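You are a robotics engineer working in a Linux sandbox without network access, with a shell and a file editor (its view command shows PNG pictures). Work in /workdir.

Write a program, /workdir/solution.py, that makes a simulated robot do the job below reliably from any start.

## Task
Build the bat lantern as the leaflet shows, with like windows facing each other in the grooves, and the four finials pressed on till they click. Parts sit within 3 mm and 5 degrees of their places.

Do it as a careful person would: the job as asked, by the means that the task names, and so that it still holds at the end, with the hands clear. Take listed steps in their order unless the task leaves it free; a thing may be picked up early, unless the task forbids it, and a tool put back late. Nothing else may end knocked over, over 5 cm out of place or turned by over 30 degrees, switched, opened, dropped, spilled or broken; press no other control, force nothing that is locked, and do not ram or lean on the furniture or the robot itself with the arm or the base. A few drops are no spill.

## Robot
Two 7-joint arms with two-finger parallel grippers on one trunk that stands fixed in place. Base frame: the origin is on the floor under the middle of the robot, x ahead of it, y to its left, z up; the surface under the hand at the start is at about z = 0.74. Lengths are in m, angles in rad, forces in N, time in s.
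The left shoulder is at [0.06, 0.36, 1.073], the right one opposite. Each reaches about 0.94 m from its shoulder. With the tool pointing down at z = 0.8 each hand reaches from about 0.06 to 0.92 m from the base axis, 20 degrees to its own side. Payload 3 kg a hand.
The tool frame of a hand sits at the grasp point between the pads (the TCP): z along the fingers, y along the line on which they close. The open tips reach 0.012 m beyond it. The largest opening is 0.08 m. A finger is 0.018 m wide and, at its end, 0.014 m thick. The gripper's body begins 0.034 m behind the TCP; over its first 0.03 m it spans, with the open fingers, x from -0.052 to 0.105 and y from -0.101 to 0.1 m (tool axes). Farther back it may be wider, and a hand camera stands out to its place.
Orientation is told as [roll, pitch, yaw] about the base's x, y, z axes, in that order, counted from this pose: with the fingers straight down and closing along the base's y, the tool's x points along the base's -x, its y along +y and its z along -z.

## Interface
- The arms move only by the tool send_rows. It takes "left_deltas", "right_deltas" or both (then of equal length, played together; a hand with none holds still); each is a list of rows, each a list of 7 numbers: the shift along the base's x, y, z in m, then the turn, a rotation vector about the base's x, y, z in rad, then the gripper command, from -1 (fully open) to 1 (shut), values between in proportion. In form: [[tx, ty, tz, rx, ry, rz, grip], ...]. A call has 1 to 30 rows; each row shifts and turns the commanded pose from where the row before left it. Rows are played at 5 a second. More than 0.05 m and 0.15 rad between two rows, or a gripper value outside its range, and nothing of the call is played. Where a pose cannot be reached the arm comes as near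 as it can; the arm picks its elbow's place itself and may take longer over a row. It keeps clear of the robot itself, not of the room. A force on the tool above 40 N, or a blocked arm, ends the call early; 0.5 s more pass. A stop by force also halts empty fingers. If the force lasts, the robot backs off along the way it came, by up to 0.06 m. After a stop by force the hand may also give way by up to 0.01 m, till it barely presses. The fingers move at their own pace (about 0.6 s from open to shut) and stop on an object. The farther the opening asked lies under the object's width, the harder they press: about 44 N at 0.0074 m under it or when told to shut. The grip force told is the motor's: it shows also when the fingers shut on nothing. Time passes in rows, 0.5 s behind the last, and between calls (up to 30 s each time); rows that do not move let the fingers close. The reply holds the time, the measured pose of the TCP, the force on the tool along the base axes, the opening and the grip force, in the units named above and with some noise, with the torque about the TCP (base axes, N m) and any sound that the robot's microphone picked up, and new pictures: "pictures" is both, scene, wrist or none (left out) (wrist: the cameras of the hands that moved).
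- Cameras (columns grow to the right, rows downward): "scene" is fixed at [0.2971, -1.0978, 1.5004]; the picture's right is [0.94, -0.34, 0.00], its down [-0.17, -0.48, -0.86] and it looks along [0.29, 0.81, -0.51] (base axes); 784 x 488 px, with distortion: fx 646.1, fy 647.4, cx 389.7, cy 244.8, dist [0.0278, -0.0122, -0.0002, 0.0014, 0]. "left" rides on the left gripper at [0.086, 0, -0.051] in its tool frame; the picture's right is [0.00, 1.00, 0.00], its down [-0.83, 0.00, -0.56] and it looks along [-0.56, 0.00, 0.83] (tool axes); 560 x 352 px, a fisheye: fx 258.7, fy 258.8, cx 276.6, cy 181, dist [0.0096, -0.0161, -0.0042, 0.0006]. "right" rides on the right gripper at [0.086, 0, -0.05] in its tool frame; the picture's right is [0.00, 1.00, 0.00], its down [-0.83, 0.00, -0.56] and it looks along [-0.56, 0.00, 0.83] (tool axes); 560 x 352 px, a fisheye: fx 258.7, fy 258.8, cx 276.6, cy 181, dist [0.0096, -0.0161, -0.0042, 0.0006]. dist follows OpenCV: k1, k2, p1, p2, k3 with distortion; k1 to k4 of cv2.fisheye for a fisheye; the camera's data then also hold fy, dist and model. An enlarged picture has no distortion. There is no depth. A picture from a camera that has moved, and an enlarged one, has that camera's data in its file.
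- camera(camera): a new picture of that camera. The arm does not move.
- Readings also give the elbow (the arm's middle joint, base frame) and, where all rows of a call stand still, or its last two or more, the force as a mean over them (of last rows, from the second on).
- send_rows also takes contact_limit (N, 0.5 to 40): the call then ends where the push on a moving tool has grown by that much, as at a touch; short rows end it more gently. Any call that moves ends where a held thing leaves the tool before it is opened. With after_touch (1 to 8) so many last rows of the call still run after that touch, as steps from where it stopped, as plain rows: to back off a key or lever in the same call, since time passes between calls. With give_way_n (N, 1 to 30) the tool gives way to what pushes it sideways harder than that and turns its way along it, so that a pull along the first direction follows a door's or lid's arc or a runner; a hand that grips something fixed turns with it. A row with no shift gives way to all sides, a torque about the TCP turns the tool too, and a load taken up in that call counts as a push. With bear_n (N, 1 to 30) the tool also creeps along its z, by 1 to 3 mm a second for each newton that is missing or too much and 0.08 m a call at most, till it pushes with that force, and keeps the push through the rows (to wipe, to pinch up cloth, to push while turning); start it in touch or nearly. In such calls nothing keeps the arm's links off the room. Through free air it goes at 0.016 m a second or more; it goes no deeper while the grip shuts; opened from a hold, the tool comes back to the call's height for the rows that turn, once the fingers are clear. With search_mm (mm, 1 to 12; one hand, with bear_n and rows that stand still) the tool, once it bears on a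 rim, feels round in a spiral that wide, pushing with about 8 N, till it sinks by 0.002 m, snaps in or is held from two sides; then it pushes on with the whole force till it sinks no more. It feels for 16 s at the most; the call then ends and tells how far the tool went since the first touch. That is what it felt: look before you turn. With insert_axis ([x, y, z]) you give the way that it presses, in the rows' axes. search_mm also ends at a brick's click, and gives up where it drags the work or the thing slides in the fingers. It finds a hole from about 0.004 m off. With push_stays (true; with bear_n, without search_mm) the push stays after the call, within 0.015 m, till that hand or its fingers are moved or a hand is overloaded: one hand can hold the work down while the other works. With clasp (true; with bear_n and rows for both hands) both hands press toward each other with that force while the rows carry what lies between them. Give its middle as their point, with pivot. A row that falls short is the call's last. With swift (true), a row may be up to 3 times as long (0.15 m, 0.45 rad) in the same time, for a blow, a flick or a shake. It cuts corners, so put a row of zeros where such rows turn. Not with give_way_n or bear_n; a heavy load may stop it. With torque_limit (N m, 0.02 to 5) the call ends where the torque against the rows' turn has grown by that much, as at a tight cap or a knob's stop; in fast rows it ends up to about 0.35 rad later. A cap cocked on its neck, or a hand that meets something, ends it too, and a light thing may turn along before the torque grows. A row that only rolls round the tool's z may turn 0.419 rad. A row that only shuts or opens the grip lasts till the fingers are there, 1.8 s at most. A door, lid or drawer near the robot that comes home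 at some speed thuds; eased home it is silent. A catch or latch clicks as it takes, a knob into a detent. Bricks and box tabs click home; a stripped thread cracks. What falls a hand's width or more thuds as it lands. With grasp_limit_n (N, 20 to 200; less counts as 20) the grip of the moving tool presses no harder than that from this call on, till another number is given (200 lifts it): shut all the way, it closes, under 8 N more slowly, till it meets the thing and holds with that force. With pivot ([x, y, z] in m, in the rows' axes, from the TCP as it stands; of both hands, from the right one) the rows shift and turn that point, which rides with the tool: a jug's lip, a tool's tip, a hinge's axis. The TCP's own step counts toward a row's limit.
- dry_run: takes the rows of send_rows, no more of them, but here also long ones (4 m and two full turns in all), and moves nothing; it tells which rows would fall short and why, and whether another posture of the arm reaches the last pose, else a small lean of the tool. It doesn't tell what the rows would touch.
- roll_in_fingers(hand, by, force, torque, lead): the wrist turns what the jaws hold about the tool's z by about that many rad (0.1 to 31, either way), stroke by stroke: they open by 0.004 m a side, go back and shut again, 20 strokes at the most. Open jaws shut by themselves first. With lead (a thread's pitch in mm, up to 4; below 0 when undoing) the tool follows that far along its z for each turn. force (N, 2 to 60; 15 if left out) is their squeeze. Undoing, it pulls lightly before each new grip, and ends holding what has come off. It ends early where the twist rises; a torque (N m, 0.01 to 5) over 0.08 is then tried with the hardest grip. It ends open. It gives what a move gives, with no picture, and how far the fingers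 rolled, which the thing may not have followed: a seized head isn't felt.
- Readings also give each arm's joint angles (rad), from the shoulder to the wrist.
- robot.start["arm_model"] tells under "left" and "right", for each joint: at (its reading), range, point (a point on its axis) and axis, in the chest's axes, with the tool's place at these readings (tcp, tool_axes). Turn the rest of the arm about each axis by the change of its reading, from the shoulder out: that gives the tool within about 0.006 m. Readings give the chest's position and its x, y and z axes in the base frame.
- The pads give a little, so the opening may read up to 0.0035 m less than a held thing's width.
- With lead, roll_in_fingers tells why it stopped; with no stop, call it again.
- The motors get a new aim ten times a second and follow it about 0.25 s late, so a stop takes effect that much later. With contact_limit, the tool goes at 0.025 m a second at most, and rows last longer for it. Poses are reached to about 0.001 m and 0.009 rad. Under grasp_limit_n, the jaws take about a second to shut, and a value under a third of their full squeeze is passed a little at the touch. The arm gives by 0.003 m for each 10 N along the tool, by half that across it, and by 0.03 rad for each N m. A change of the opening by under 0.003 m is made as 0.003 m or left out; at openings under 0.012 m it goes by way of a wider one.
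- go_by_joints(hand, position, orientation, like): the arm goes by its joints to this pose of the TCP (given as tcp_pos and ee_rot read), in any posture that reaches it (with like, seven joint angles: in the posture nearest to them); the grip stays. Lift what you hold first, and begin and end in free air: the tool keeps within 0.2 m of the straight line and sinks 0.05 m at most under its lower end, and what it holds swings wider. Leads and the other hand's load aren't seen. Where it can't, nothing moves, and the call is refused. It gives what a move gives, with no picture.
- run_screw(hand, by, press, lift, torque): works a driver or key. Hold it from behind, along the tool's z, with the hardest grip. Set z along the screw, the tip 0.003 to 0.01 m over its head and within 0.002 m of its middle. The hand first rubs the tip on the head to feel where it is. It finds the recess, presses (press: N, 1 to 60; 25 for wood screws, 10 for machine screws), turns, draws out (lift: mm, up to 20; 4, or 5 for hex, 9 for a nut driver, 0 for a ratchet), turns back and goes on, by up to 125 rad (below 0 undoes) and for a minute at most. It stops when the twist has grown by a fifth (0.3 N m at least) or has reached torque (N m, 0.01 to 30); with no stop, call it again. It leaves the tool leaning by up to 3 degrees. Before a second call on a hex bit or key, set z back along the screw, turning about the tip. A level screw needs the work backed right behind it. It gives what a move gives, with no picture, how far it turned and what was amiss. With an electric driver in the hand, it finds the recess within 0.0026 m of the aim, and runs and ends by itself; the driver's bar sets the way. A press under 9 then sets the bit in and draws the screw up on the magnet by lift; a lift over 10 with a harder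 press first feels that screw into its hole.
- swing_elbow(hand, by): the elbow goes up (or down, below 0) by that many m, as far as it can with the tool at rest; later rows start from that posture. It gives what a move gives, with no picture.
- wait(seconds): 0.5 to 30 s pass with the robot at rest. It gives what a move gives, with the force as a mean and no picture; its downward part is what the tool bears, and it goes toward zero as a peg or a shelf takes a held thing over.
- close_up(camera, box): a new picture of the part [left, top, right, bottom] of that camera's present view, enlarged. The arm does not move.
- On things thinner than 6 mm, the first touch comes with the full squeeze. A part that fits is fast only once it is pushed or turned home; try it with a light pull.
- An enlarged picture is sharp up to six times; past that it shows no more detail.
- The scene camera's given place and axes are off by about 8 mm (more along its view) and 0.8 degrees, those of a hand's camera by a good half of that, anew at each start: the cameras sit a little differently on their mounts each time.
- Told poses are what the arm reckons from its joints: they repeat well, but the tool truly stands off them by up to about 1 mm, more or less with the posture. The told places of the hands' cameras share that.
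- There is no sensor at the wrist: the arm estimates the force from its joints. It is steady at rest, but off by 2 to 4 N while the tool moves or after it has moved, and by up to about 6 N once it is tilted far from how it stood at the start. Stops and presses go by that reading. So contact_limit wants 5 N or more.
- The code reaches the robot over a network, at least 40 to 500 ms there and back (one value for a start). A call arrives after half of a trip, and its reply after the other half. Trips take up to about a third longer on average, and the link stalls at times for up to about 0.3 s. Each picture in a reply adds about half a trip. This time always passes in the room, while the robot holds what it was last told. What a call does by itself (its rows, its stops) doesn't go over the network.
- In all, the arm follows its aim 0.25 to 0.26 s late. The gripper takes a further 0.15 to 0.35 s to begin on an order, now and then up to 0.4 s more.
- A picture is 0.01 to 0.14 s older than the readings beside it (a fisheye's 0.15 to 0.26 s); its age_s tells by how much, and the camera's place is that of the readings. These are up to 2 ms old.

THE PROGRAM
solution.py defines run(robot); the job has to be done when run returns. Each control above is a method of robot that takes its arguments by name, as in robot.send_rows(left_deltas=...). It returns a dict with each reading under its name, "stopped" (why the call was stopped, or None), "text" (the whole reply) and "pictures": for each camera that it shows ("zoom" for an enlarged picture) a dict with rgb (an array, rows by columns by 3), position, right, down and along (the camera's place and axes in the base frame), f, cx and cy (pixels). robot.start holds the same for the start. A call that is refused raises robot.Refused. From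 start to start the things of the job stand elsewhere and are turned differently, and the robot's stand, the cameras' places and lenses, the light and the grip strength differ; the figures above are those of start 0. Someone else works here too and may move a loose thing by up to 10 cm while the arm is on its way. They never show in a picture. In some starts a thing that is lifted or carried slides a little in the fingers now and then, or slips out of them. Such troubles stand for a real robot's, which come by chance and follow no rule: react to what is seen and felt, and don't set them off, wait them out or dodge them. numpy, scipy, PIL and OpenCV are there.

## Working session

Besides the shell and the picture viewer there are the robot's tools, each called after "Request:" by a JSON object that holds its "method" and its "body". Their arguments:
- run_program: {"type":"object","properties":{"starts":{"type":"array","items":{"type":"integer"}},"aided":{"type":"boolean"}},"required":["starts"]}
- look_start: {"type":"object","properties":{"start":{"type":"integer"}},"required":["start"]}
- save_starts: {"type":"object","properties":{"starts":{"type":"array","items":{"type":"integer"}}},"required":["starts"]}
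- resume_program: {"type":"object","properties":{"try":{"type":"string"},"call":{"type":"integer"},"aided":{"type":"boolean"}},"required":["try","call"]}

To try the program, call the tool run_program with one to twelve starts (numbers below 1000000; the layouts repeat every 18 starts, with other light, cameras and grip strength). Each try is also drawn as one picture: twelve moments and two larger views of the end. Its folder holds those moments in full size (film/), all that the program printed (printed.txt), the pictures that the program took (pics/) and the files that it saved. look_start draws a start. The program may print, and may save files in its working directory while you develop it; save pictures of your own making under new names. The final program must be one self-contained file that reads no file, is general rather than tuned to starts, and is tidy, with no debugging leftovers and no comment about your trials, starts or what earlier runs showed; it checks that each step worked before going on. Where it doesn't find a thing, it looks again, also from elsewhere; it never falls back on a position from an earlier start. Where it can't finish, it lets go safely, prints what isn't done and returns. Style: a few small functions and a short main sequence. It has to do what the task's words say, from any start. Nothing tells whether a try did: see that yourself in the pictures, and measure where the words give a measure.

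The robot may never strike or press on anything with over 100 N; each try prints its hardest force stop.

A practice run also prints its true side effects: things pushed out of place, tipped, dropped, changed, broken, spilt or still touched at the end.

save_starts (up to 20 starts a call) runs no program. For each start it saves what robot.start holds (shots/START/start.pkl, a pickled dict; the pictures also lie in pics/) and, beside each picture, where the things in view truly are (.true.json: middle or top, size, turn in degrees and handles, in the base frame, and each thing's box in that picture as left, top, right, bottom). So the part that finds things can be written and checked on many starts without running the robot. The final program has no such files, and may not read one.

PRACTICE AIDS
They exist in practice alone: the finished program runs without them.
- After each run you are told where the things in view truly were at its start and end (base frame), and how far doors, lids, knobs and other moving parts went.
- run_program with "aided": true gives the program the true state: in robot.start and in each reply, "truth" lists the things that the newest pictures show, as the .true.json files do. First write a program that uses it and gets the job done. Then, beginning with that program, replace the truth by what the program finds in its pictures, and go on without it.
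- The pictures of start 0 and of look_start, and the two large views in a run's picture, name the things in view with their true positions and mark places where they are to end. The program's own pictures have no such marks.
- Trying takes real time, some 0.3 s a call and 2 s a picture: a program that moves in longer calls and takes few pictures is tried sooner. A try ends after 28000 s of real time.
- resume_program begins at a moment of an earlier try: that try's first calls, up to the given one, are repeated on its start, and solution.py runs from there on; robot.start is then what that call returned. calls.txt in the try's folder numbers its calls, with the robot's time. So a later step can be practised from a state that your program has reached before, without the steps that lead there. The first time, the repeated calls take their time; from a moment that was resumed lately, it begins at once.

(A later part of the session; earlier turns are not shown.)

```bash
cd /workdir && cat src/e_plan.py; cat dev/logx.py dev/wall.py; ls runs | tail -30
```

```text
# ---------------------------------------------------------------- planning

Plan = namedtuple("Plan", "cost arm turn grip goal seats")
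SLACK = 10 * MM  # how much wider than a part the fingers open
CELL = 15 * MM  # the step in which ways across the table are searched
MAKESHIFT = 8  # grips that cost this much serve only to set a part aside


def by_edges(grip):
    """Whether a grip spans a whole window or roof."""
    return grip.width > 0.06


def early_release(grip):
    """A window held by its edges is let go this far above its seat, before the fingers meet the pins."""
    return 0.122 - grip.site[2, 3] if by_edges(grip) else 0


def grasp(place, shape, grip, leeway=0):
    """The tool pose for a grip, raised till the fingertips clear what the part rests on; None if too high."""
    pad = (8, 3, 12.6) if by_edges(grip) else (6.8, 3, 10.4)
    site = place @ grip.site
    tool = site @ pose(-3.5 * MM * Z)
    tips = lowest(fingers(tool, grip.width + SLACK))
    tool = raised(tool, max(0, lowest([(shape, place)]) + grip.clearance - tips))
    return tool if (abs(moved(inv(tool), site[:3, 3])) < np.array(pad) * MM + leeway).all() else None


def awkwardness(arm, tools):
    """A first guess at how hard tool poses are for an arm: leaning, twisted or far away."""
    heading = np.arctan2(-tools[..., 1, 0], -tools[..., 0, 0]) + arm.sign * 30 * DEG
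    reach = norm(tools[..., :2, 3] - 0.2 * tools[..., :2, 2] - arm.pivots[0, :2], axis=-1)
    return (tilt(tools) / 25) ** 2 + 0.2 * (1 - np.cos(heading)) + (reach / 0.8) ** 6 + 30 * tools[..., 2, 1] ** 2


def crowding(arm, tool, opening, things, floor, lift):
    """How tight it is to bring the hand straight down to a pose; infinite where it can't be done."""
    room = lowest([(PALM, tool)]) - floor - 2 * MM
    for height in (0, 0.015, 0.03, 0.06, 0.1):
        room = gap(hand(raised(tool, height), opening), things, min(room, 0.015)) if room > MM else 0
    postures = [arm.posture(raised(tool, height)) for height in (0, lift) if room > MM]
    if not postures or any(joints is None for joints in postures):
        return np.inf
    wrist = arm.forward(postures[0])[2][4:5]
    clear = all(shape.distance(moved(inv(place), wrist))[0] > 0.075 for shape, place in things)
    strain = postures[0][4] ** 2 / 4 + 30 * max(0, 1.1 - min(joints[3] for joints in postures)) ** 2
    return 5 * MM / room + strain if clear and wrist[0, 2] > floor + 0.08 else np.inf


def grasps(part):
    """Each (grip, turn of the part, tool pose) that takes a part from above."""
    for grip, yaw in product(part.kind.grips, range(0, 360, 360 // part.kind.turns)):
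        tool = grasp(part.place @ spin(Z, yaw), part.shape, grip)
        if tool is not None and tool[2, 2] < -0.6 and abs(tool[2, 1]) < 0.45:
            yield grip, spin(Z, yaw), tool


def grasp_options(arms, part, places, costs, seats):
    """Each grasp that has not been tried twice, with the tool's poses at the goals and a first guess at the costs."""
    steepest = np.where(seats, -0.93 if part.shape is FINIAL else -0.24, -0.6)
    for grip, turn, tool in grasps(part):
        puts = places @ inv(part.place @ turn) @ tool
        allowed = (puts[:, 2, 2] < steepest) & (abs(puts[:, 2, 1]) < 0.3) & ~(seats & (grip.cost >= MAKESHIFT))
        repeats = sum(norm(tool - earlier) < 0.1 for earlier in part.grasps)
        for arm in arms if allowed.any() and repeats < 2 else []:
            guesses = np.where(allowed, costs + awkwardness(arm, puts), np.inf) + awkwardness(arm, tool)
            yield guesses + grip.cost + 3 * repeats, arm, turn, grip, tool, puts


def best_plan(arms, part, goals, things, floor):
    """The easiest way to take a part to one of the goals, given as (pose, cost, whether it is the seat)."""
    places, costs, seats = (np.array(column) for column in zip(*goals))
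    sorts = [np.flatnonzero(costs // 5 == level) for level in np.unique(costs // 5)]
    options = sorted(grasp_options(arms, part, places, costs, seats), key=lambda option: option[0].min())
    best, itself = Plan(np.inf, *[None] * 5), [(part.shape, part.place)]
    for guesses, arm, turn, grip, tool, puts in options:
        if guesses.min() + 0.7 >= best.cost:
            break
        opening = min(grip.width + SLACK, WIDEST)
        taking = crowding(arm, tool, opening, things + itself, lowest(itself), 0.055)
        for index in np.concatenate([sort[np.argsort(guesses[sort])[:12]] for sort in sorts]):
            if guesses[index] + taking + 0.35 < best.cost:
                early = early_release(grip) * seats[index]
                lift = part.kind.depth * seats[index] + 0.025 - early
                putting = crowding(arm, raised(puts[index], early), opening, things, floor(places[index, :3, 3]), lift)
                if guesses[index] + taking + putting < best.cost:
                    best = Plan(guesses[index] + taking + putting, arm, turn, grip, places[index], seats[index])
    return best if best.arm else None


def pokes(arms, points, leans, edge=8):
    """Each (arm, tool pose) that sets a shut finger's lower edge on one of the (point, cost), the easiest first."""
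    ways = [(arm, pose(point) @ spin(Z, heading) @ spin(Y, lean) @ DOWN @ at(edge * np.sign(lean), 5, -12), cost)
            for arm, (point, cost), heading, lean in product(arms, points, range(0, 360, 30), leans)]
    return [way[:2] for way in sorted(ways, key=lambda way: awkwardness(*way[:2]) + 5 * way[2])]


def points_behind(part, heading, floor):
    """From where a fingertip can sweep into a part: on the floor, over the holders or near the part's top."""
    cloud = moved(part.place, part.shape.cloud)
    top = cloud[:, 2].max()
    heights = {floor - 2 * MM, floor + 13.5 * MM, max(top - 8 * MM, floor + 13.5 * MM)}
    asides = (0, -0.3, 0.3, -0.6, 0.6) + (-1.7, 1.7) * (part.shape is FINIAL)
    for height, aside in product([height for height in heights if height < top - 3 * MM], asides):
        above = moved(spin(Z, -heading), cloud[cloud[:, 2] > height + MM] * (1, 1, 0))
        line = above.mean(0) + aside * np.ptp(above[:, 1]) / 2 * Y - np.outer(np.arange(0.1, 0, -0.002), X)
        yield moved(spin(Z, heading), line[np.argmax(KDTree(above).query(line)[0] < 0.022)]) + height * Z, abs(aside)


def points_on(part, heading, floor):
    """Where a fingertip can press on a part to draw it along, which it follows only in part."""
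    for aside in (0, -0.55, 0.55):
        inner = moved(part.place, part.shape.middle + aside * part.shape.half * Z)
        line = inner + np.outer(np.arange(0.06, -0.001, -0.0005), Z)
        for point in line[part.shape.distance(moved(inv(part.place), line)) < 0][:1]:
            yield point - 3 * MM * Z, abs(aside)


def way_out(arms, part, things, floor, free):
    """The shortest chain of free shifts that takes a part to where it can be grasped or will topple; else None."""
    ways = [(arm, tool, min(grip.width + SLACK, WIDEST)) for grip, _, tool in grasps(part) for arm in arms]
    steps = sorted(product((-1, 0, 1), (-1, 0, 1), [0]), key=norm)
    paths, reached = [np.zeros((1, 3))], {(0, 0, 0)}
    for path in paths:
        motion = pose(path[-1] * CELL)
        takeable = (crowding(arm, motion @ tool, opening, things, floor, 0.055) < 2 for arm, tool, opening in ways)
        if len(path) > 2 and (any(takeable) if ways else gap([(part.shape, motion @ part.place)], things) > 0.02):
            return path * CELL
        for cell in path[-1] + steps if len(path) < 22 else []:
            if tuple(cell) not in reached and free(cell * CELL):
                paths.append(np.r_[path, [cell]])
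            reached.add(tuple(cell))
    return None


def sweeps(arms, part, things, floor):
    """Lists of (heading, shift), the best first: toward a way out, then toward more room."""
    cloud = moved(part.place, part.shape.cloud)
    foot = cloud[cloud[:, 2] < cloud[:, 2].min() + 4 * MM] + 2.5 * MM * Z

    def room(shift):
        return gap([(part.shape, pose(shift) @ part.place)], things, 0.05)

    def free(shift):
        """The part can ride up on low things, but its foot can't."""
        stumbles = (shape.distance(moved(inv(place), foot + shift)).min() < -MM for shape, place in things)
        return room(shift + 18 * MM * Z) > -MM and not any(stumbles)

    shifts = [(heading, shift) for heading in range(0, 360, 15)
              for shift in takewhile(free, np.outer(np.arange(1, 10) * CELL, moved(spin(Z, heading), X)))]
    if (path := way_out(arms, part, things, floor, free)) is not None:
        yield ranked(shifts, lambda shift: (CELL * np.arange(len(path)) - 2 * norm(path - shift, axis=1)).max() - CELL)
    yield ranked(shifts, lambda shift: 0.02 + room(shift) - abs(norm(shift) - 0.05) / 10)


def ranked(shifts, gain):
    """The (heading, shift) that gain something, the best first."""
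    gains = np.array([gain(shift) for _, shift in shifts])
    return [shifts[index] for index in np.argsort(-gains) if gains[index] > 0]


def sweeps_along_base(arms, finial, base):
    """Sweeps that take a finial along the lantern's foot and past a corner, with the hand leaning just clear."""
    for side in (base @ spin(Z, angle) for angle in range(0, 360, 90)):
        x, y, _ = moved(inv(side), finial.middle()) / MM
        ends = sorted((-72, 72), key=lambda end: abs(end - y)) if max(abs(y), 56) < -x < 76 else []
        for end, (reach, lean, roll) in product(ends, ((74, 35, 0), (78, 30, 0), (75, 50, 180))):
            start = y - 31 * np.sign(end)
            tool = side @ at(-reach, start, 17) @ spin(Y, -lean) @ DOWN @ spin(Z, roll)
            for arm in sorted(arms, key=lambda arm: awkwardness(arm, tool)):
                yield arm, tool, side[:3, 1] * (end - start) * MM


def sweeps_into_open(arms, part, things, floor):
    """Sweeps that take a part toward the open, from behind it or from on top of it."""
    itself = [(part.shape, part.place)]

    @cache
    def starts(points, heading):
        stroke = pose(moved(spin(Z, heading), X) * 0.025 * (points is points_behind))
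        ways = pokes(arms, list(points(part, heading, floor)), range(-45, 46, 15))
        ways = (way for way in ways if gap(hand(raised(way[1], 9 * MM), 0), itself) > 0)
        ways = (way for way in ways if gap(fingers(stroke @ way[1], 0), itself) < -2 * MM * (part.shape is FINIAL))
        ways = (way for way in ways if untried(part, way[1]))
        return list(islice((way for way in ways if crowding(*way, 0, things, floor, 0.04) < 6), 80))

    for shifts in sweeps(arms, part, things, floor):
        for points, (heading, shift) in product((points_behind, points_on), shifts):
            for arm, tool in starts(points, heading * (points is points_behind)):
                yield arm, tool, shift + CELL * unit(shift)


def untried(part, tool):
    return all(norm((tool - earlier)[:3, 3]) > 0.01 for earlier in part.grasps)


def best_sweep(arms, part, base, things, floor):
    """How the shut fingers can move a part to where it is easier to take: (arm, first tool pose, shift), or None."""
    along = sweeps_along_base(arms, part, base) if part.shape is FINIAL else []
    for arm, tool, shift in chain(along, sweeps_into_open(arms, part, things, floor)):
        stations = (pose(shift * share) @ tool for share in (1, 0.5, 0.25, 0.75, 0))
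        if untried(part, tool) and all(crowding(arm, station, 0, things, floor, 0.04) < 6 for station in stations):
            return arm, tool, shift
    return None


# ======== development logging
import builtins, traceback, time, os, re, pickle
_LOG = open('log.txt', 'w'); _S = dict(n=0, truth=[], clock=0, depth=0, quiet=0)
def L(*a): builtins.print('%6.1f' % _S['clock'], *a, file=_LOG); _LOG.flush()
def print(*a): L('PRINT', *a); builtins.print(*a)
_N = {id(v): k for k, v in list(globals().items()) if isinstance(v, Shape)}
def _r(v, d=1): return np.round(np.asarray(v, float), d).tolist()
def _show(T): return '%s rpy%s' % (_r(T[:3, 3] / MM), _r(Rotation.from_matrix(T[:3, :3]).as_euler('xyz', degrees=True)))
def _d(a, b): s = step_between(a, b); return '%s %s' % (_r(s[:3] / MM, 2), _r(s[3:] / DEG, 2))
def _overlay(view, shape, place, others, text):
    im = np.ascontiguousarray(np.asarray(view.lens['rgb'])[:, :, ::-1]).copy()
    px, ac, _, _ = outline(view, shape, place, others, np.eye(4))
    if len(px):
        off, s = edge_offsets(view, px, ac, 2)
        for p, o, ss in zip(px, off, s):
            cv2.circle(im, tuple(np.round(p * 16).astype(int).tolist()), 8, (0, 255, 0) if abs(o) < 1.2 and ss > 0.5 else (255, 0, 255), -1, cv2.LINE_AA, 4)
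    cv2.putText(im, '%d %s' % (_S['n'], text), (4, 16), 0, 0.55, (0, 255, 255), 2)
    return cv2.resize(im, (im.shape[1] * 560 // im.shape[0], 560))
_TN = dict(BASE='lantern base', CANDLE='pillar candle', POST='grooved post', BAT='bat window', STAR='star window', FRAME='top frame', FINIAL='finial', ROOF='lantern roof')
def _truth(shape, place):
    c = moved(place, shape.middle); ts = [t for t in _S['truth'] if t['name'] == _TN.get(_N.get(id(shape), 'BASE'))]
    if not ts: return ''
    t = min(ts, key=lambda t: norm(t['centre'] - c)); return 'TRUTH d%s yaw %s tilt %s' % (_r((c - t['centre']) / MM), t['yaw'], t['tilt'])
_fit = fit
def _dump(name, thing):
    with open(name, 'ab') as f: pickle.dump(thing, f)
def _names(things): return [(_N[id(s)], p) for s, p in things]
def _view(v): return dict(key=(_r(v.lens['position'], 4), round(v.lens['cx'], 1), round(v.lens['cy'], 1)), camera=v.camera, screens=_names(v.screens))
def _shares(shape, place, views, others):
    out = []
    for view in views:
        px, ac, _, _ = outline(view, shape, place, others, np.eye(4))
        if len(px) > 10:
            off, s = edge_offsets(view, px, ac, 2); out.append('%.2f/%d' % ((s * (abs(off) < 1.2)).mean(), len(px)))
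        else: out.append('-')
    return ' '.join(out)
def _report(tag, shape, guess, place, share, views, others):
    _S['n'] += 1
    cv2.imwrite('f%03d.jpg' % _S['n'], np.hstack([_overlay(v, shape, place, others, '%s %.2f' % (_N.get(id(shape)), share)) for v in views]), [1, 85])
    L('   %s#%d' % (tag, _S['n']), _N.get(id(shape), 'LANTERN'), 'sh %.2f (%s)' % (share, _shares(shape, place, views, others)), 'moved', _d(guess, place), 'at', _show(place), _truth(shape, place))
def fit(shape, guess, views, spread, others=(), frame=None):
    place, share = _fit(shape, guess, views, spread, others, frame)
    if not _S['quiet']: _report('fit', shape, guess, place, share, views, others)
    return place, share
def _quiet(f, *a):
    _S['quiet'] += 1
    try: return f(*a)
    finally: _S['quiet'] -= 1
_nof = fit_near_or_far
def fit_near_or_far(shape, guess, views, near, far, others, frame=None):
    place, share = _quiet(_nof, shape, guess, views, near, far, others, frame)
    if not _S['quiet']:
        _report('nof', shape, guess, place, share, views, others)
        if id(shape) in _N: _dump('fits.pkl', dict(n=_S['n'], who=traceback.extract_stack()[-3].name, shape=_N[id(shape)], guess=guess, views=[_view(v) for v in views], near=near, far=far, others=_names(others), frame=frame, place=place, share=share, truth=_S['truth']))
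    return place, share
_best_guess = best_guess
def best_guess(shape, guesses, views, things):
    place, share = _quiet(_best_guess, shape, guesses, views, things)
    _report('rest%d' % len(guesses), shape, place, place, share, views, things)
    _dump('fits.pkl', dict(n=_S['n'], who='rest', shape=_N[id(shape)], views=[_view(v) for v in views], guesses=guesses, others=_names(things), place=place, share=share, truth=_S['truth']))
    return place, share
_T0, _CAP = time.time(), 3600
class _Robot:
    def __init__(self, robot): self._r = robot; self.start = robot.start; self.Refused = robot.Refused; _S['truth'] = robot.start.get('truth', [])
    def __getattr__(self, name):
        def call(**kw):
            if time.time() - _T0 > _CAP: raise RuntimeError('real time cap')
            try: reply = getattr(self._r, name)(**kw)
            except self.Refused as e: L('      REFUSED', name, str(e)[:600]); _S['calls'] = _S.get('calls', 0) + 1; raise
            _S['calls'] = _S.get('calls', 0) + 1
            _S['clock'] = reply.get('clock', _S['clock']); _S['truth'] = reply.get('truth') or _S['truth']
            extra = [l for l in reply['text'].split('\n') if re.search('sound|hear|click|thud|since|slid|slip', l) and 'truth' not in l]
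            if extra: L('      TEXT', [e[:200] for e in extra])
            return reply
        return call
_play = Arm.play
def _logged_play(self, waypoints, stride=0.04, rests=1, **options):
    reply = _play(self, waypoints, stride, rests, **options)
    if options and (options != {'contact_limit': 10} or len(waypoints) != 2) or reply['stopped'] or (waypoints and norm(step_between(waypoints[-1], self.tool)[:3]) > 0.002):
        L('      play', self.side[0], options, 'err', _d(waypoints[-1], self.tool) if waypoints else '', 'z %.1f' % (self.tool[2, 3] / MM), 'F', reply[self.side + '_wrist_force'], 'w', self.opening, re.sub(r' \(\w+ hand\): the force on the tool', '', reply['stopped'] or '')[:60].replace('changed by as much as was asked; the comm', 'touch'))
    if waypoints and not options and norm(step_between(waypoints[-1], self.tool) * np.repeat([10, 1], 3)) > 0.06:
        L('      SHORT', _r(self.joints, 2), re.sub(r'(left|right)_\w+:.*\n', '', reply['text']).replace('\n', ' | ')[:900])
    return reply
Arm.play = _logged_play
def _wrap(cls, name, before=None, after=None):
    inner = getattr(cls, name)
    def outer(self, *a, **k):
        if before: L(name, before(self, *a, **k))
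        out = inner(self, *a, **k)
        if after: L('  ->', name, after(self, out, *a, **k))
        return out
    setattr(cls, name, outer)
def _plan(part, pl):
    if pl is None: return 'NONE ' + part.kind.name
    tool = grasp(part.place @ pl.turn, part.shape, pl.grip); put = pl.goal @ inv(part.place @ pl.turn) @ tool
    f = lambda t: '%d/%d' % (np.arctan2(-t[1, 0], -t[0, 0]) / DEG, np.copysign(tilt(t), t[2, 0]))
    return f"{part.kind.name} w{pl.grip.width/MM:.0f} {pl.arm.side} {f(tool)}>{f(put)} {'seat' if pl.seats else 'aside'} cost {pl.cost:.1f} goal {_r(pl.goal[:3,3]/MM,0)}"
def _wrapf(name, before=None, after=None):
    inner = globals()[name]
    def outer(*a, **k):
        if before: L(name, before(*a, **k))
        out = inner(*a, **k)
        if after and (text := after(out, *a, **k)): L('  ->', name, text)
        return out
    globals()[name] = outer
def _state(s, p, due):
    arms = [{k: (v if k != 'lens' else {**v, 'rgb': np.asarray(v['rgb']).shape}) for k, v in vars(a).items() if k not in ('robot', 'part')} for a in s.arms]
    parts = [dict(place=q.place, last_seen=q.last_seen, presses=q.presses, seated=q.seated, snapped=q.snapped, grasps=q.grasps, tries=q.tries - (q is p)) for q in s.parts]
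    _dump('states.pkl', dict(call=_S.get('calls', 0), arms=arms, parts=parts, board=s.board, working=[s.arms.index(a) for a in s.working], name=p.kind.name))
    return '=========== %s #%d try %d call %d' % (p.kind.name, s.parts.index(p), p.tries, _S.get('calls', 0))
_wrapf('advance', _state, lambda o, b, p, due: 'SEATED' if p.seated else 'off %.1f' % (apart(p.shape, p.place, b.seat_of(p)) / MM) if p.place is not None and b.over_base(p.middle()) else '')
_wrapf('plan_for', None, lambda o, b, p, *a: _plan(p, o) if traceback.extract_stack()[-4].name != 'shut_in_later' and traceback.extract_stack()[-3].name != 'shut_in_later' else '')
_wrapf('best_sweep', None, lambda o, *a: o and '%s %s pull %s' % (o[0].side, _show(o[1]), _r(o[2] / MM)))
_wrapf('pick', None, lambda o, b, p, pl: 'w %.4f' % pl.arm.opening)
_wrapf('aim', None, lambda o, b, arm, *a: 'goal ' + _show(o) + ' hold ' + _show(arm.hold))
_wrapf('push_in', None, lambda o, arm, goal: '%s off %s' % (o, _d(goal, arm.tool @ arm.hold)))
_wrapf('slide_in', None, lambda o, arm, goal, *a: '%s off %s' % (o, _d(goal, arm.tool @ arm.hold)))
_wrap(Arm, 'unwind', lambda s: s.side + str(_r(s.joints, 2)) + _show(s.tool), lambda s, o: str(_r(s.joints, 2)) + _show(s.tool))
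_wrap(Bench, 'find_board', None, lambda s, o, g: _show(o) + ' moved ' + _d(g, o))
_wrap(Bench, 'search', lambda s, ps, *a: [p.kind.name for p in ps])
_wrap(Arm, 'calibrate', None, lambda s, o, *a: 'mount ' + _show(s.mount) + ' base ' + _show(o) + _truth(BASE, o))
_run = run
def run(robot):
    t0 = time.time()
    try: _run(_Robot(robot))
    except Exception: L(traceback.format_exc()); builtins.print(traceback.format_exc()[-700:])
    L('END real %.0f s cpu %.0f' % (time.time() - t0, time.process_time()))

# ======== dev harness: pushes a finial against the built lantern, and mis-aims another one
_W = dict(rnd=None, wall=0, miss=0)
_wadv = advance
def _to_wall(bench, part, rnd):
    for _ in range(30):
        side = bench.base.place @ spin(Z, rnd.choice([0, 0, 90, 270])); y = rnd.uniform(-40, 40)
        rest = np.eye(4) if rnd.uniform() < 0.15 else LYING
        spot = moved(side, np.array([-96, y, 0]) * MM)
        goals = [(resting(FINIAL, spin(Z, h) @ rest @ spin(Z, r), spot), rnd.uniform(0, 3), False) for h in range(0, 360, 30) for r in range(0, 360, 90)]
        things = bench.things(part)
        if gap([(FINIAL, goals[0][0])], things) < 0.012: continue
        pushes = [(arm, [side @ at(-x, y, 17) @ spin(Y, -lean) @ DOWN @ spin(Z, roll) for x in (128, end)]) for lean, roll, end in ((30, 0, 83), (50, 180, 80)) for arm in bench.arms]
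        pushes = [p for p in pushes if all(crowding(p[0], t, 0, things, spot[2], 0.04) < 6 for t in p[1])]
        plan = pushes and best_plan(bench.arms, part, goals, things, bench.floor)
        if plan: break
    else: return L('HARNESS no way')
    L('HARNESS to wall', _show(inv(bench.base.place) @ side), y)
    carry(bench, part, plan); _W['wall'] += 5
    arm, (a, b) = pushes[0]
    poke(bench, arm, a, 0)
    arm.play([b], 1.5 * MM, contact_limit=7)
    arm.play([pose(a[:3, 3] - b[:3, 3]) @ arm.tool, raised(a, 0.06)], 0.01)
    part.place = pose((b - a)[:3, 3] * 0.7) @ part.place; part.lose(); part.tries = 0
def advance(bench, part, due):
    if _W['rnd'] is None: _W['rnd'] = np.random.default_rng(int(abs(bench.robot.start['left_tcp_pos'][0]) * 1e4 + abs(bench.robot.start['right_tcp_pos'][1]) * 1e7) + _W_SEED)
    if due and part.shape is FINIAL and part.place is not None and _W['wall'] < 3 and bench.parts.index(part) >= 12 and not bench.over_base(part.middle()) and plan_for(bench, part, False, bench.things(part)):
        _W['wall'] += 1
        return _to_wall(bench, part, _W['rnd'])
    return _wadv(bench, part, due)
_waim = aim
def aim(bench, arm, turn):
    goal = _waim(bench, arm, turn)
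    if arm.part.shape is FINIAL and _W['miss'] < 2 and not getattr(arm.part, 'missed', 0):
        _W['miss'] += 1; arm.part.missed = 1; a = _W['rnd'].uniform(0, 7); d = _W['rnd'].uniform(3, 8) * np.array([np.cos(a), np.sin(a), 0])
        L('HARNESS miss', _r(d)); goal = pose(d * MM) @ goal
    return goal
035_start107
035_start108
035_start109
035_start110
035_start112
035_start113
035_start114
035_start115
036_start116
036_start117
036_start118
036_start119
036_start120
036_start121
036_start122
036_start123
036_start124
036_start125
036_start126
036_start127
038_start26
038_start27
038_start28
038_start29
038_start30
038_start31
038_start32
038_start33
038_start35
038_start38
```

```bash
cd /workdir && for s in 27 28 29 35 30; do echo "== $s"; cat runs/038_start$s/printed.txt | head -40; done
```

```text
== 27
the top frame slipped out of the fingers
the finial is not between the fingers
the finial did not stay where it was put
the finial slipped out of the fingers
The lantern is built.
== 28
the finial did not stay where it was put
the finial is not where it was seen
the finial has not clicked
The lantern is built.
== 29
the finial is not where it was seen
the finial did not stay where it was put
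there is no way to get at the finial
there is no way to get at the finial
the finial did not stay where it was put
the finial did not stay where it was put
The lantern is built.
== 35
the post slipped out of the fingers
the top frame slipped out of the fingers
the finial is not between the fingers
The lantern is built.
== 30
the finial is not where it was seen
the finial has not clicked
there is no way to get at the finial
the finial has moved
the finial slipped out of the fingers
the finial has moved
the lantern has moved
the lantern has moved
the lantern has moved
the left arm did not arrive: stopped in row 17 (left hand): the force on the tool passed its limit at 52 N (the readings are from after the stop); the commanded pose is now the measured one
there is no way to get at the finial
the left arm did not arrive: stopped in row 3 (left hand): the force on the tool passed its limit at 44 N (the readings are from after the stop); the commanded pose is now the measured one
the lantern has moved
the lantern has moved
the lantern has moved
the lantern has moved
the lantern has moved
the right arm did not arrive: stopped in row 18 (right hand): the force on the tool passed its limit at 49 N (the readings are from after the stop); the commanded pose is now the measured one
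the right arm did not arrive: stopped in row 7 (right hand): the force on the tool passed its limit at 45 N (the readings are from after the stop); the commanded pose is now the measured one
the lantern has moved
the lantern has moved
the lantern has moved
the fingers met something beside the finial
the finial is not where it was seen
there is no way to get at the finial
the fingers met something beside the finial
the finial is not where it was seen
what was found is not the finial
the fingers met something beside the finial
the fingers met something beside the finial
the finial is not where it was seen
the fingers met something beside the finial
the fingers met something beside the finial
the finial is not where it was seen
the fingers met something beside the finial
the fingers met something beside the finial
the finial is not where it was seen
the fingers met something beside the finial
ine 1620, in outer
    out = inner(*a, **k)
```

```bash
cd /workdir && grep -v SHORT runs/038_start30/log.txt | grep -n "HARNESS\|PRINT\|=====" | sed -n 14,60p | cut -c1-200
```

```text
250: 565.8 advance =========== finial #11 try 2 call 305
260: 603.7 advance =========== finial #11 try 3 call 324
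263: 619.1 PRINT the finial is not where it was seen
264: 624.5 advance =========== finial #11 try 4 call 330
276: 648.5 advance =========== finial #11 try 5 call 349
286: 678.0 HARNESS miss [2.6, -1.9, 0.0]
307: 724.5 HARNESS to wall [0.0, 0.0, 0.0] rpy[-0.0, 0.0, 0.0] 38.68179082222005
317: 791.2 advance =========== finial #12 try 1 call 403
325: 809.9 advance =========== finial #12 try 2 call 418
343: 853.4 advance =========== finial #12 try 3 call 435
351: 872.8 advance =========== finial #12 try 4 call 450
371: 925.2 advance =========== finial #12 try 5 call 471
379: 947.0 advance =========== finial #12 try 6 call 486
395:1001.8 advance =========== finial #12 try 7 call 503
403:1023.5 advance =========== finial #13 try 1 call 518
412:1067.9 advance =========== finial #13 try 2 call 539
422:1093.0 HARNESS miss [3.7, 0.6, 0.0]
434:1129.4 PRINT the finial has not clicked
435:1136.6 advance =========== finial #13 try 3 call 563
458:1197.7 advance =========== finial #13 try 4 call 599
463:1197.7 PRINT there is no way to get at the finial
464:1230.0 advance =========== finial #13 try 5 call 601
505:1345.1 advance =========== finial #13 try 6 call 666
508:1358.1 PRINT the finial has moved
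509:1363.4 advance =========== finial #13 try 7 call 672
515:1388.5 PRINT the finial slipped out of the fingers
517:1392.6 advance =========== finial #13 try 8 call 685
530:1424.7 advance =========== finial #14 try 1 call 704
533:1436.8 PRINT the finial has moved
534:1442.1 advance =========== finial #14 try 2 call 710
544:1478.4 advance =========== finial #14 try 3 call 728
553:1523.0 PRINT the lantern has moved
555:1533.7 advance =========== finial #14 try 4 call 751
563:1552.9 advance =========== finial #14 try 5 call 766
574:1593.1 advance =========== finial #14 try 6 call 786
585:1652.6 PRINT the lantern has moved
590:1674.2 advance =========== finial #14 try 7 call 820
600:1727.8 PRINT the lantern has moved
605:1748.5 advance =========== finial #12 try 8 call 853
612:1758.1 PRINT the left arm did not arrive: stopped in row 17 (left hand): the force on the tool passed its limit at 52 N (the readings are from after the stop); the commanded pose is now the measur
614:1761.9 advance =========== finial #13 try 9 call 857
619:1761.9 PRINT there is no way to get at the finial
620:1767.4 advance =========== finial #13 try 10 call 859
638:1822.8 advance =========== finial #13 try 11 call 887
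641:1834.0 PRINT the left arm did not arrive: stopped in row 3 (left hand): the force on the tool passed its limit at 44 N (the readings are from after the stop); the commanded pose is now the measure
642:1837.8 advance =========== finial #14 try 8 call 892
652:1897.8 PRINT the lantern has moved
```

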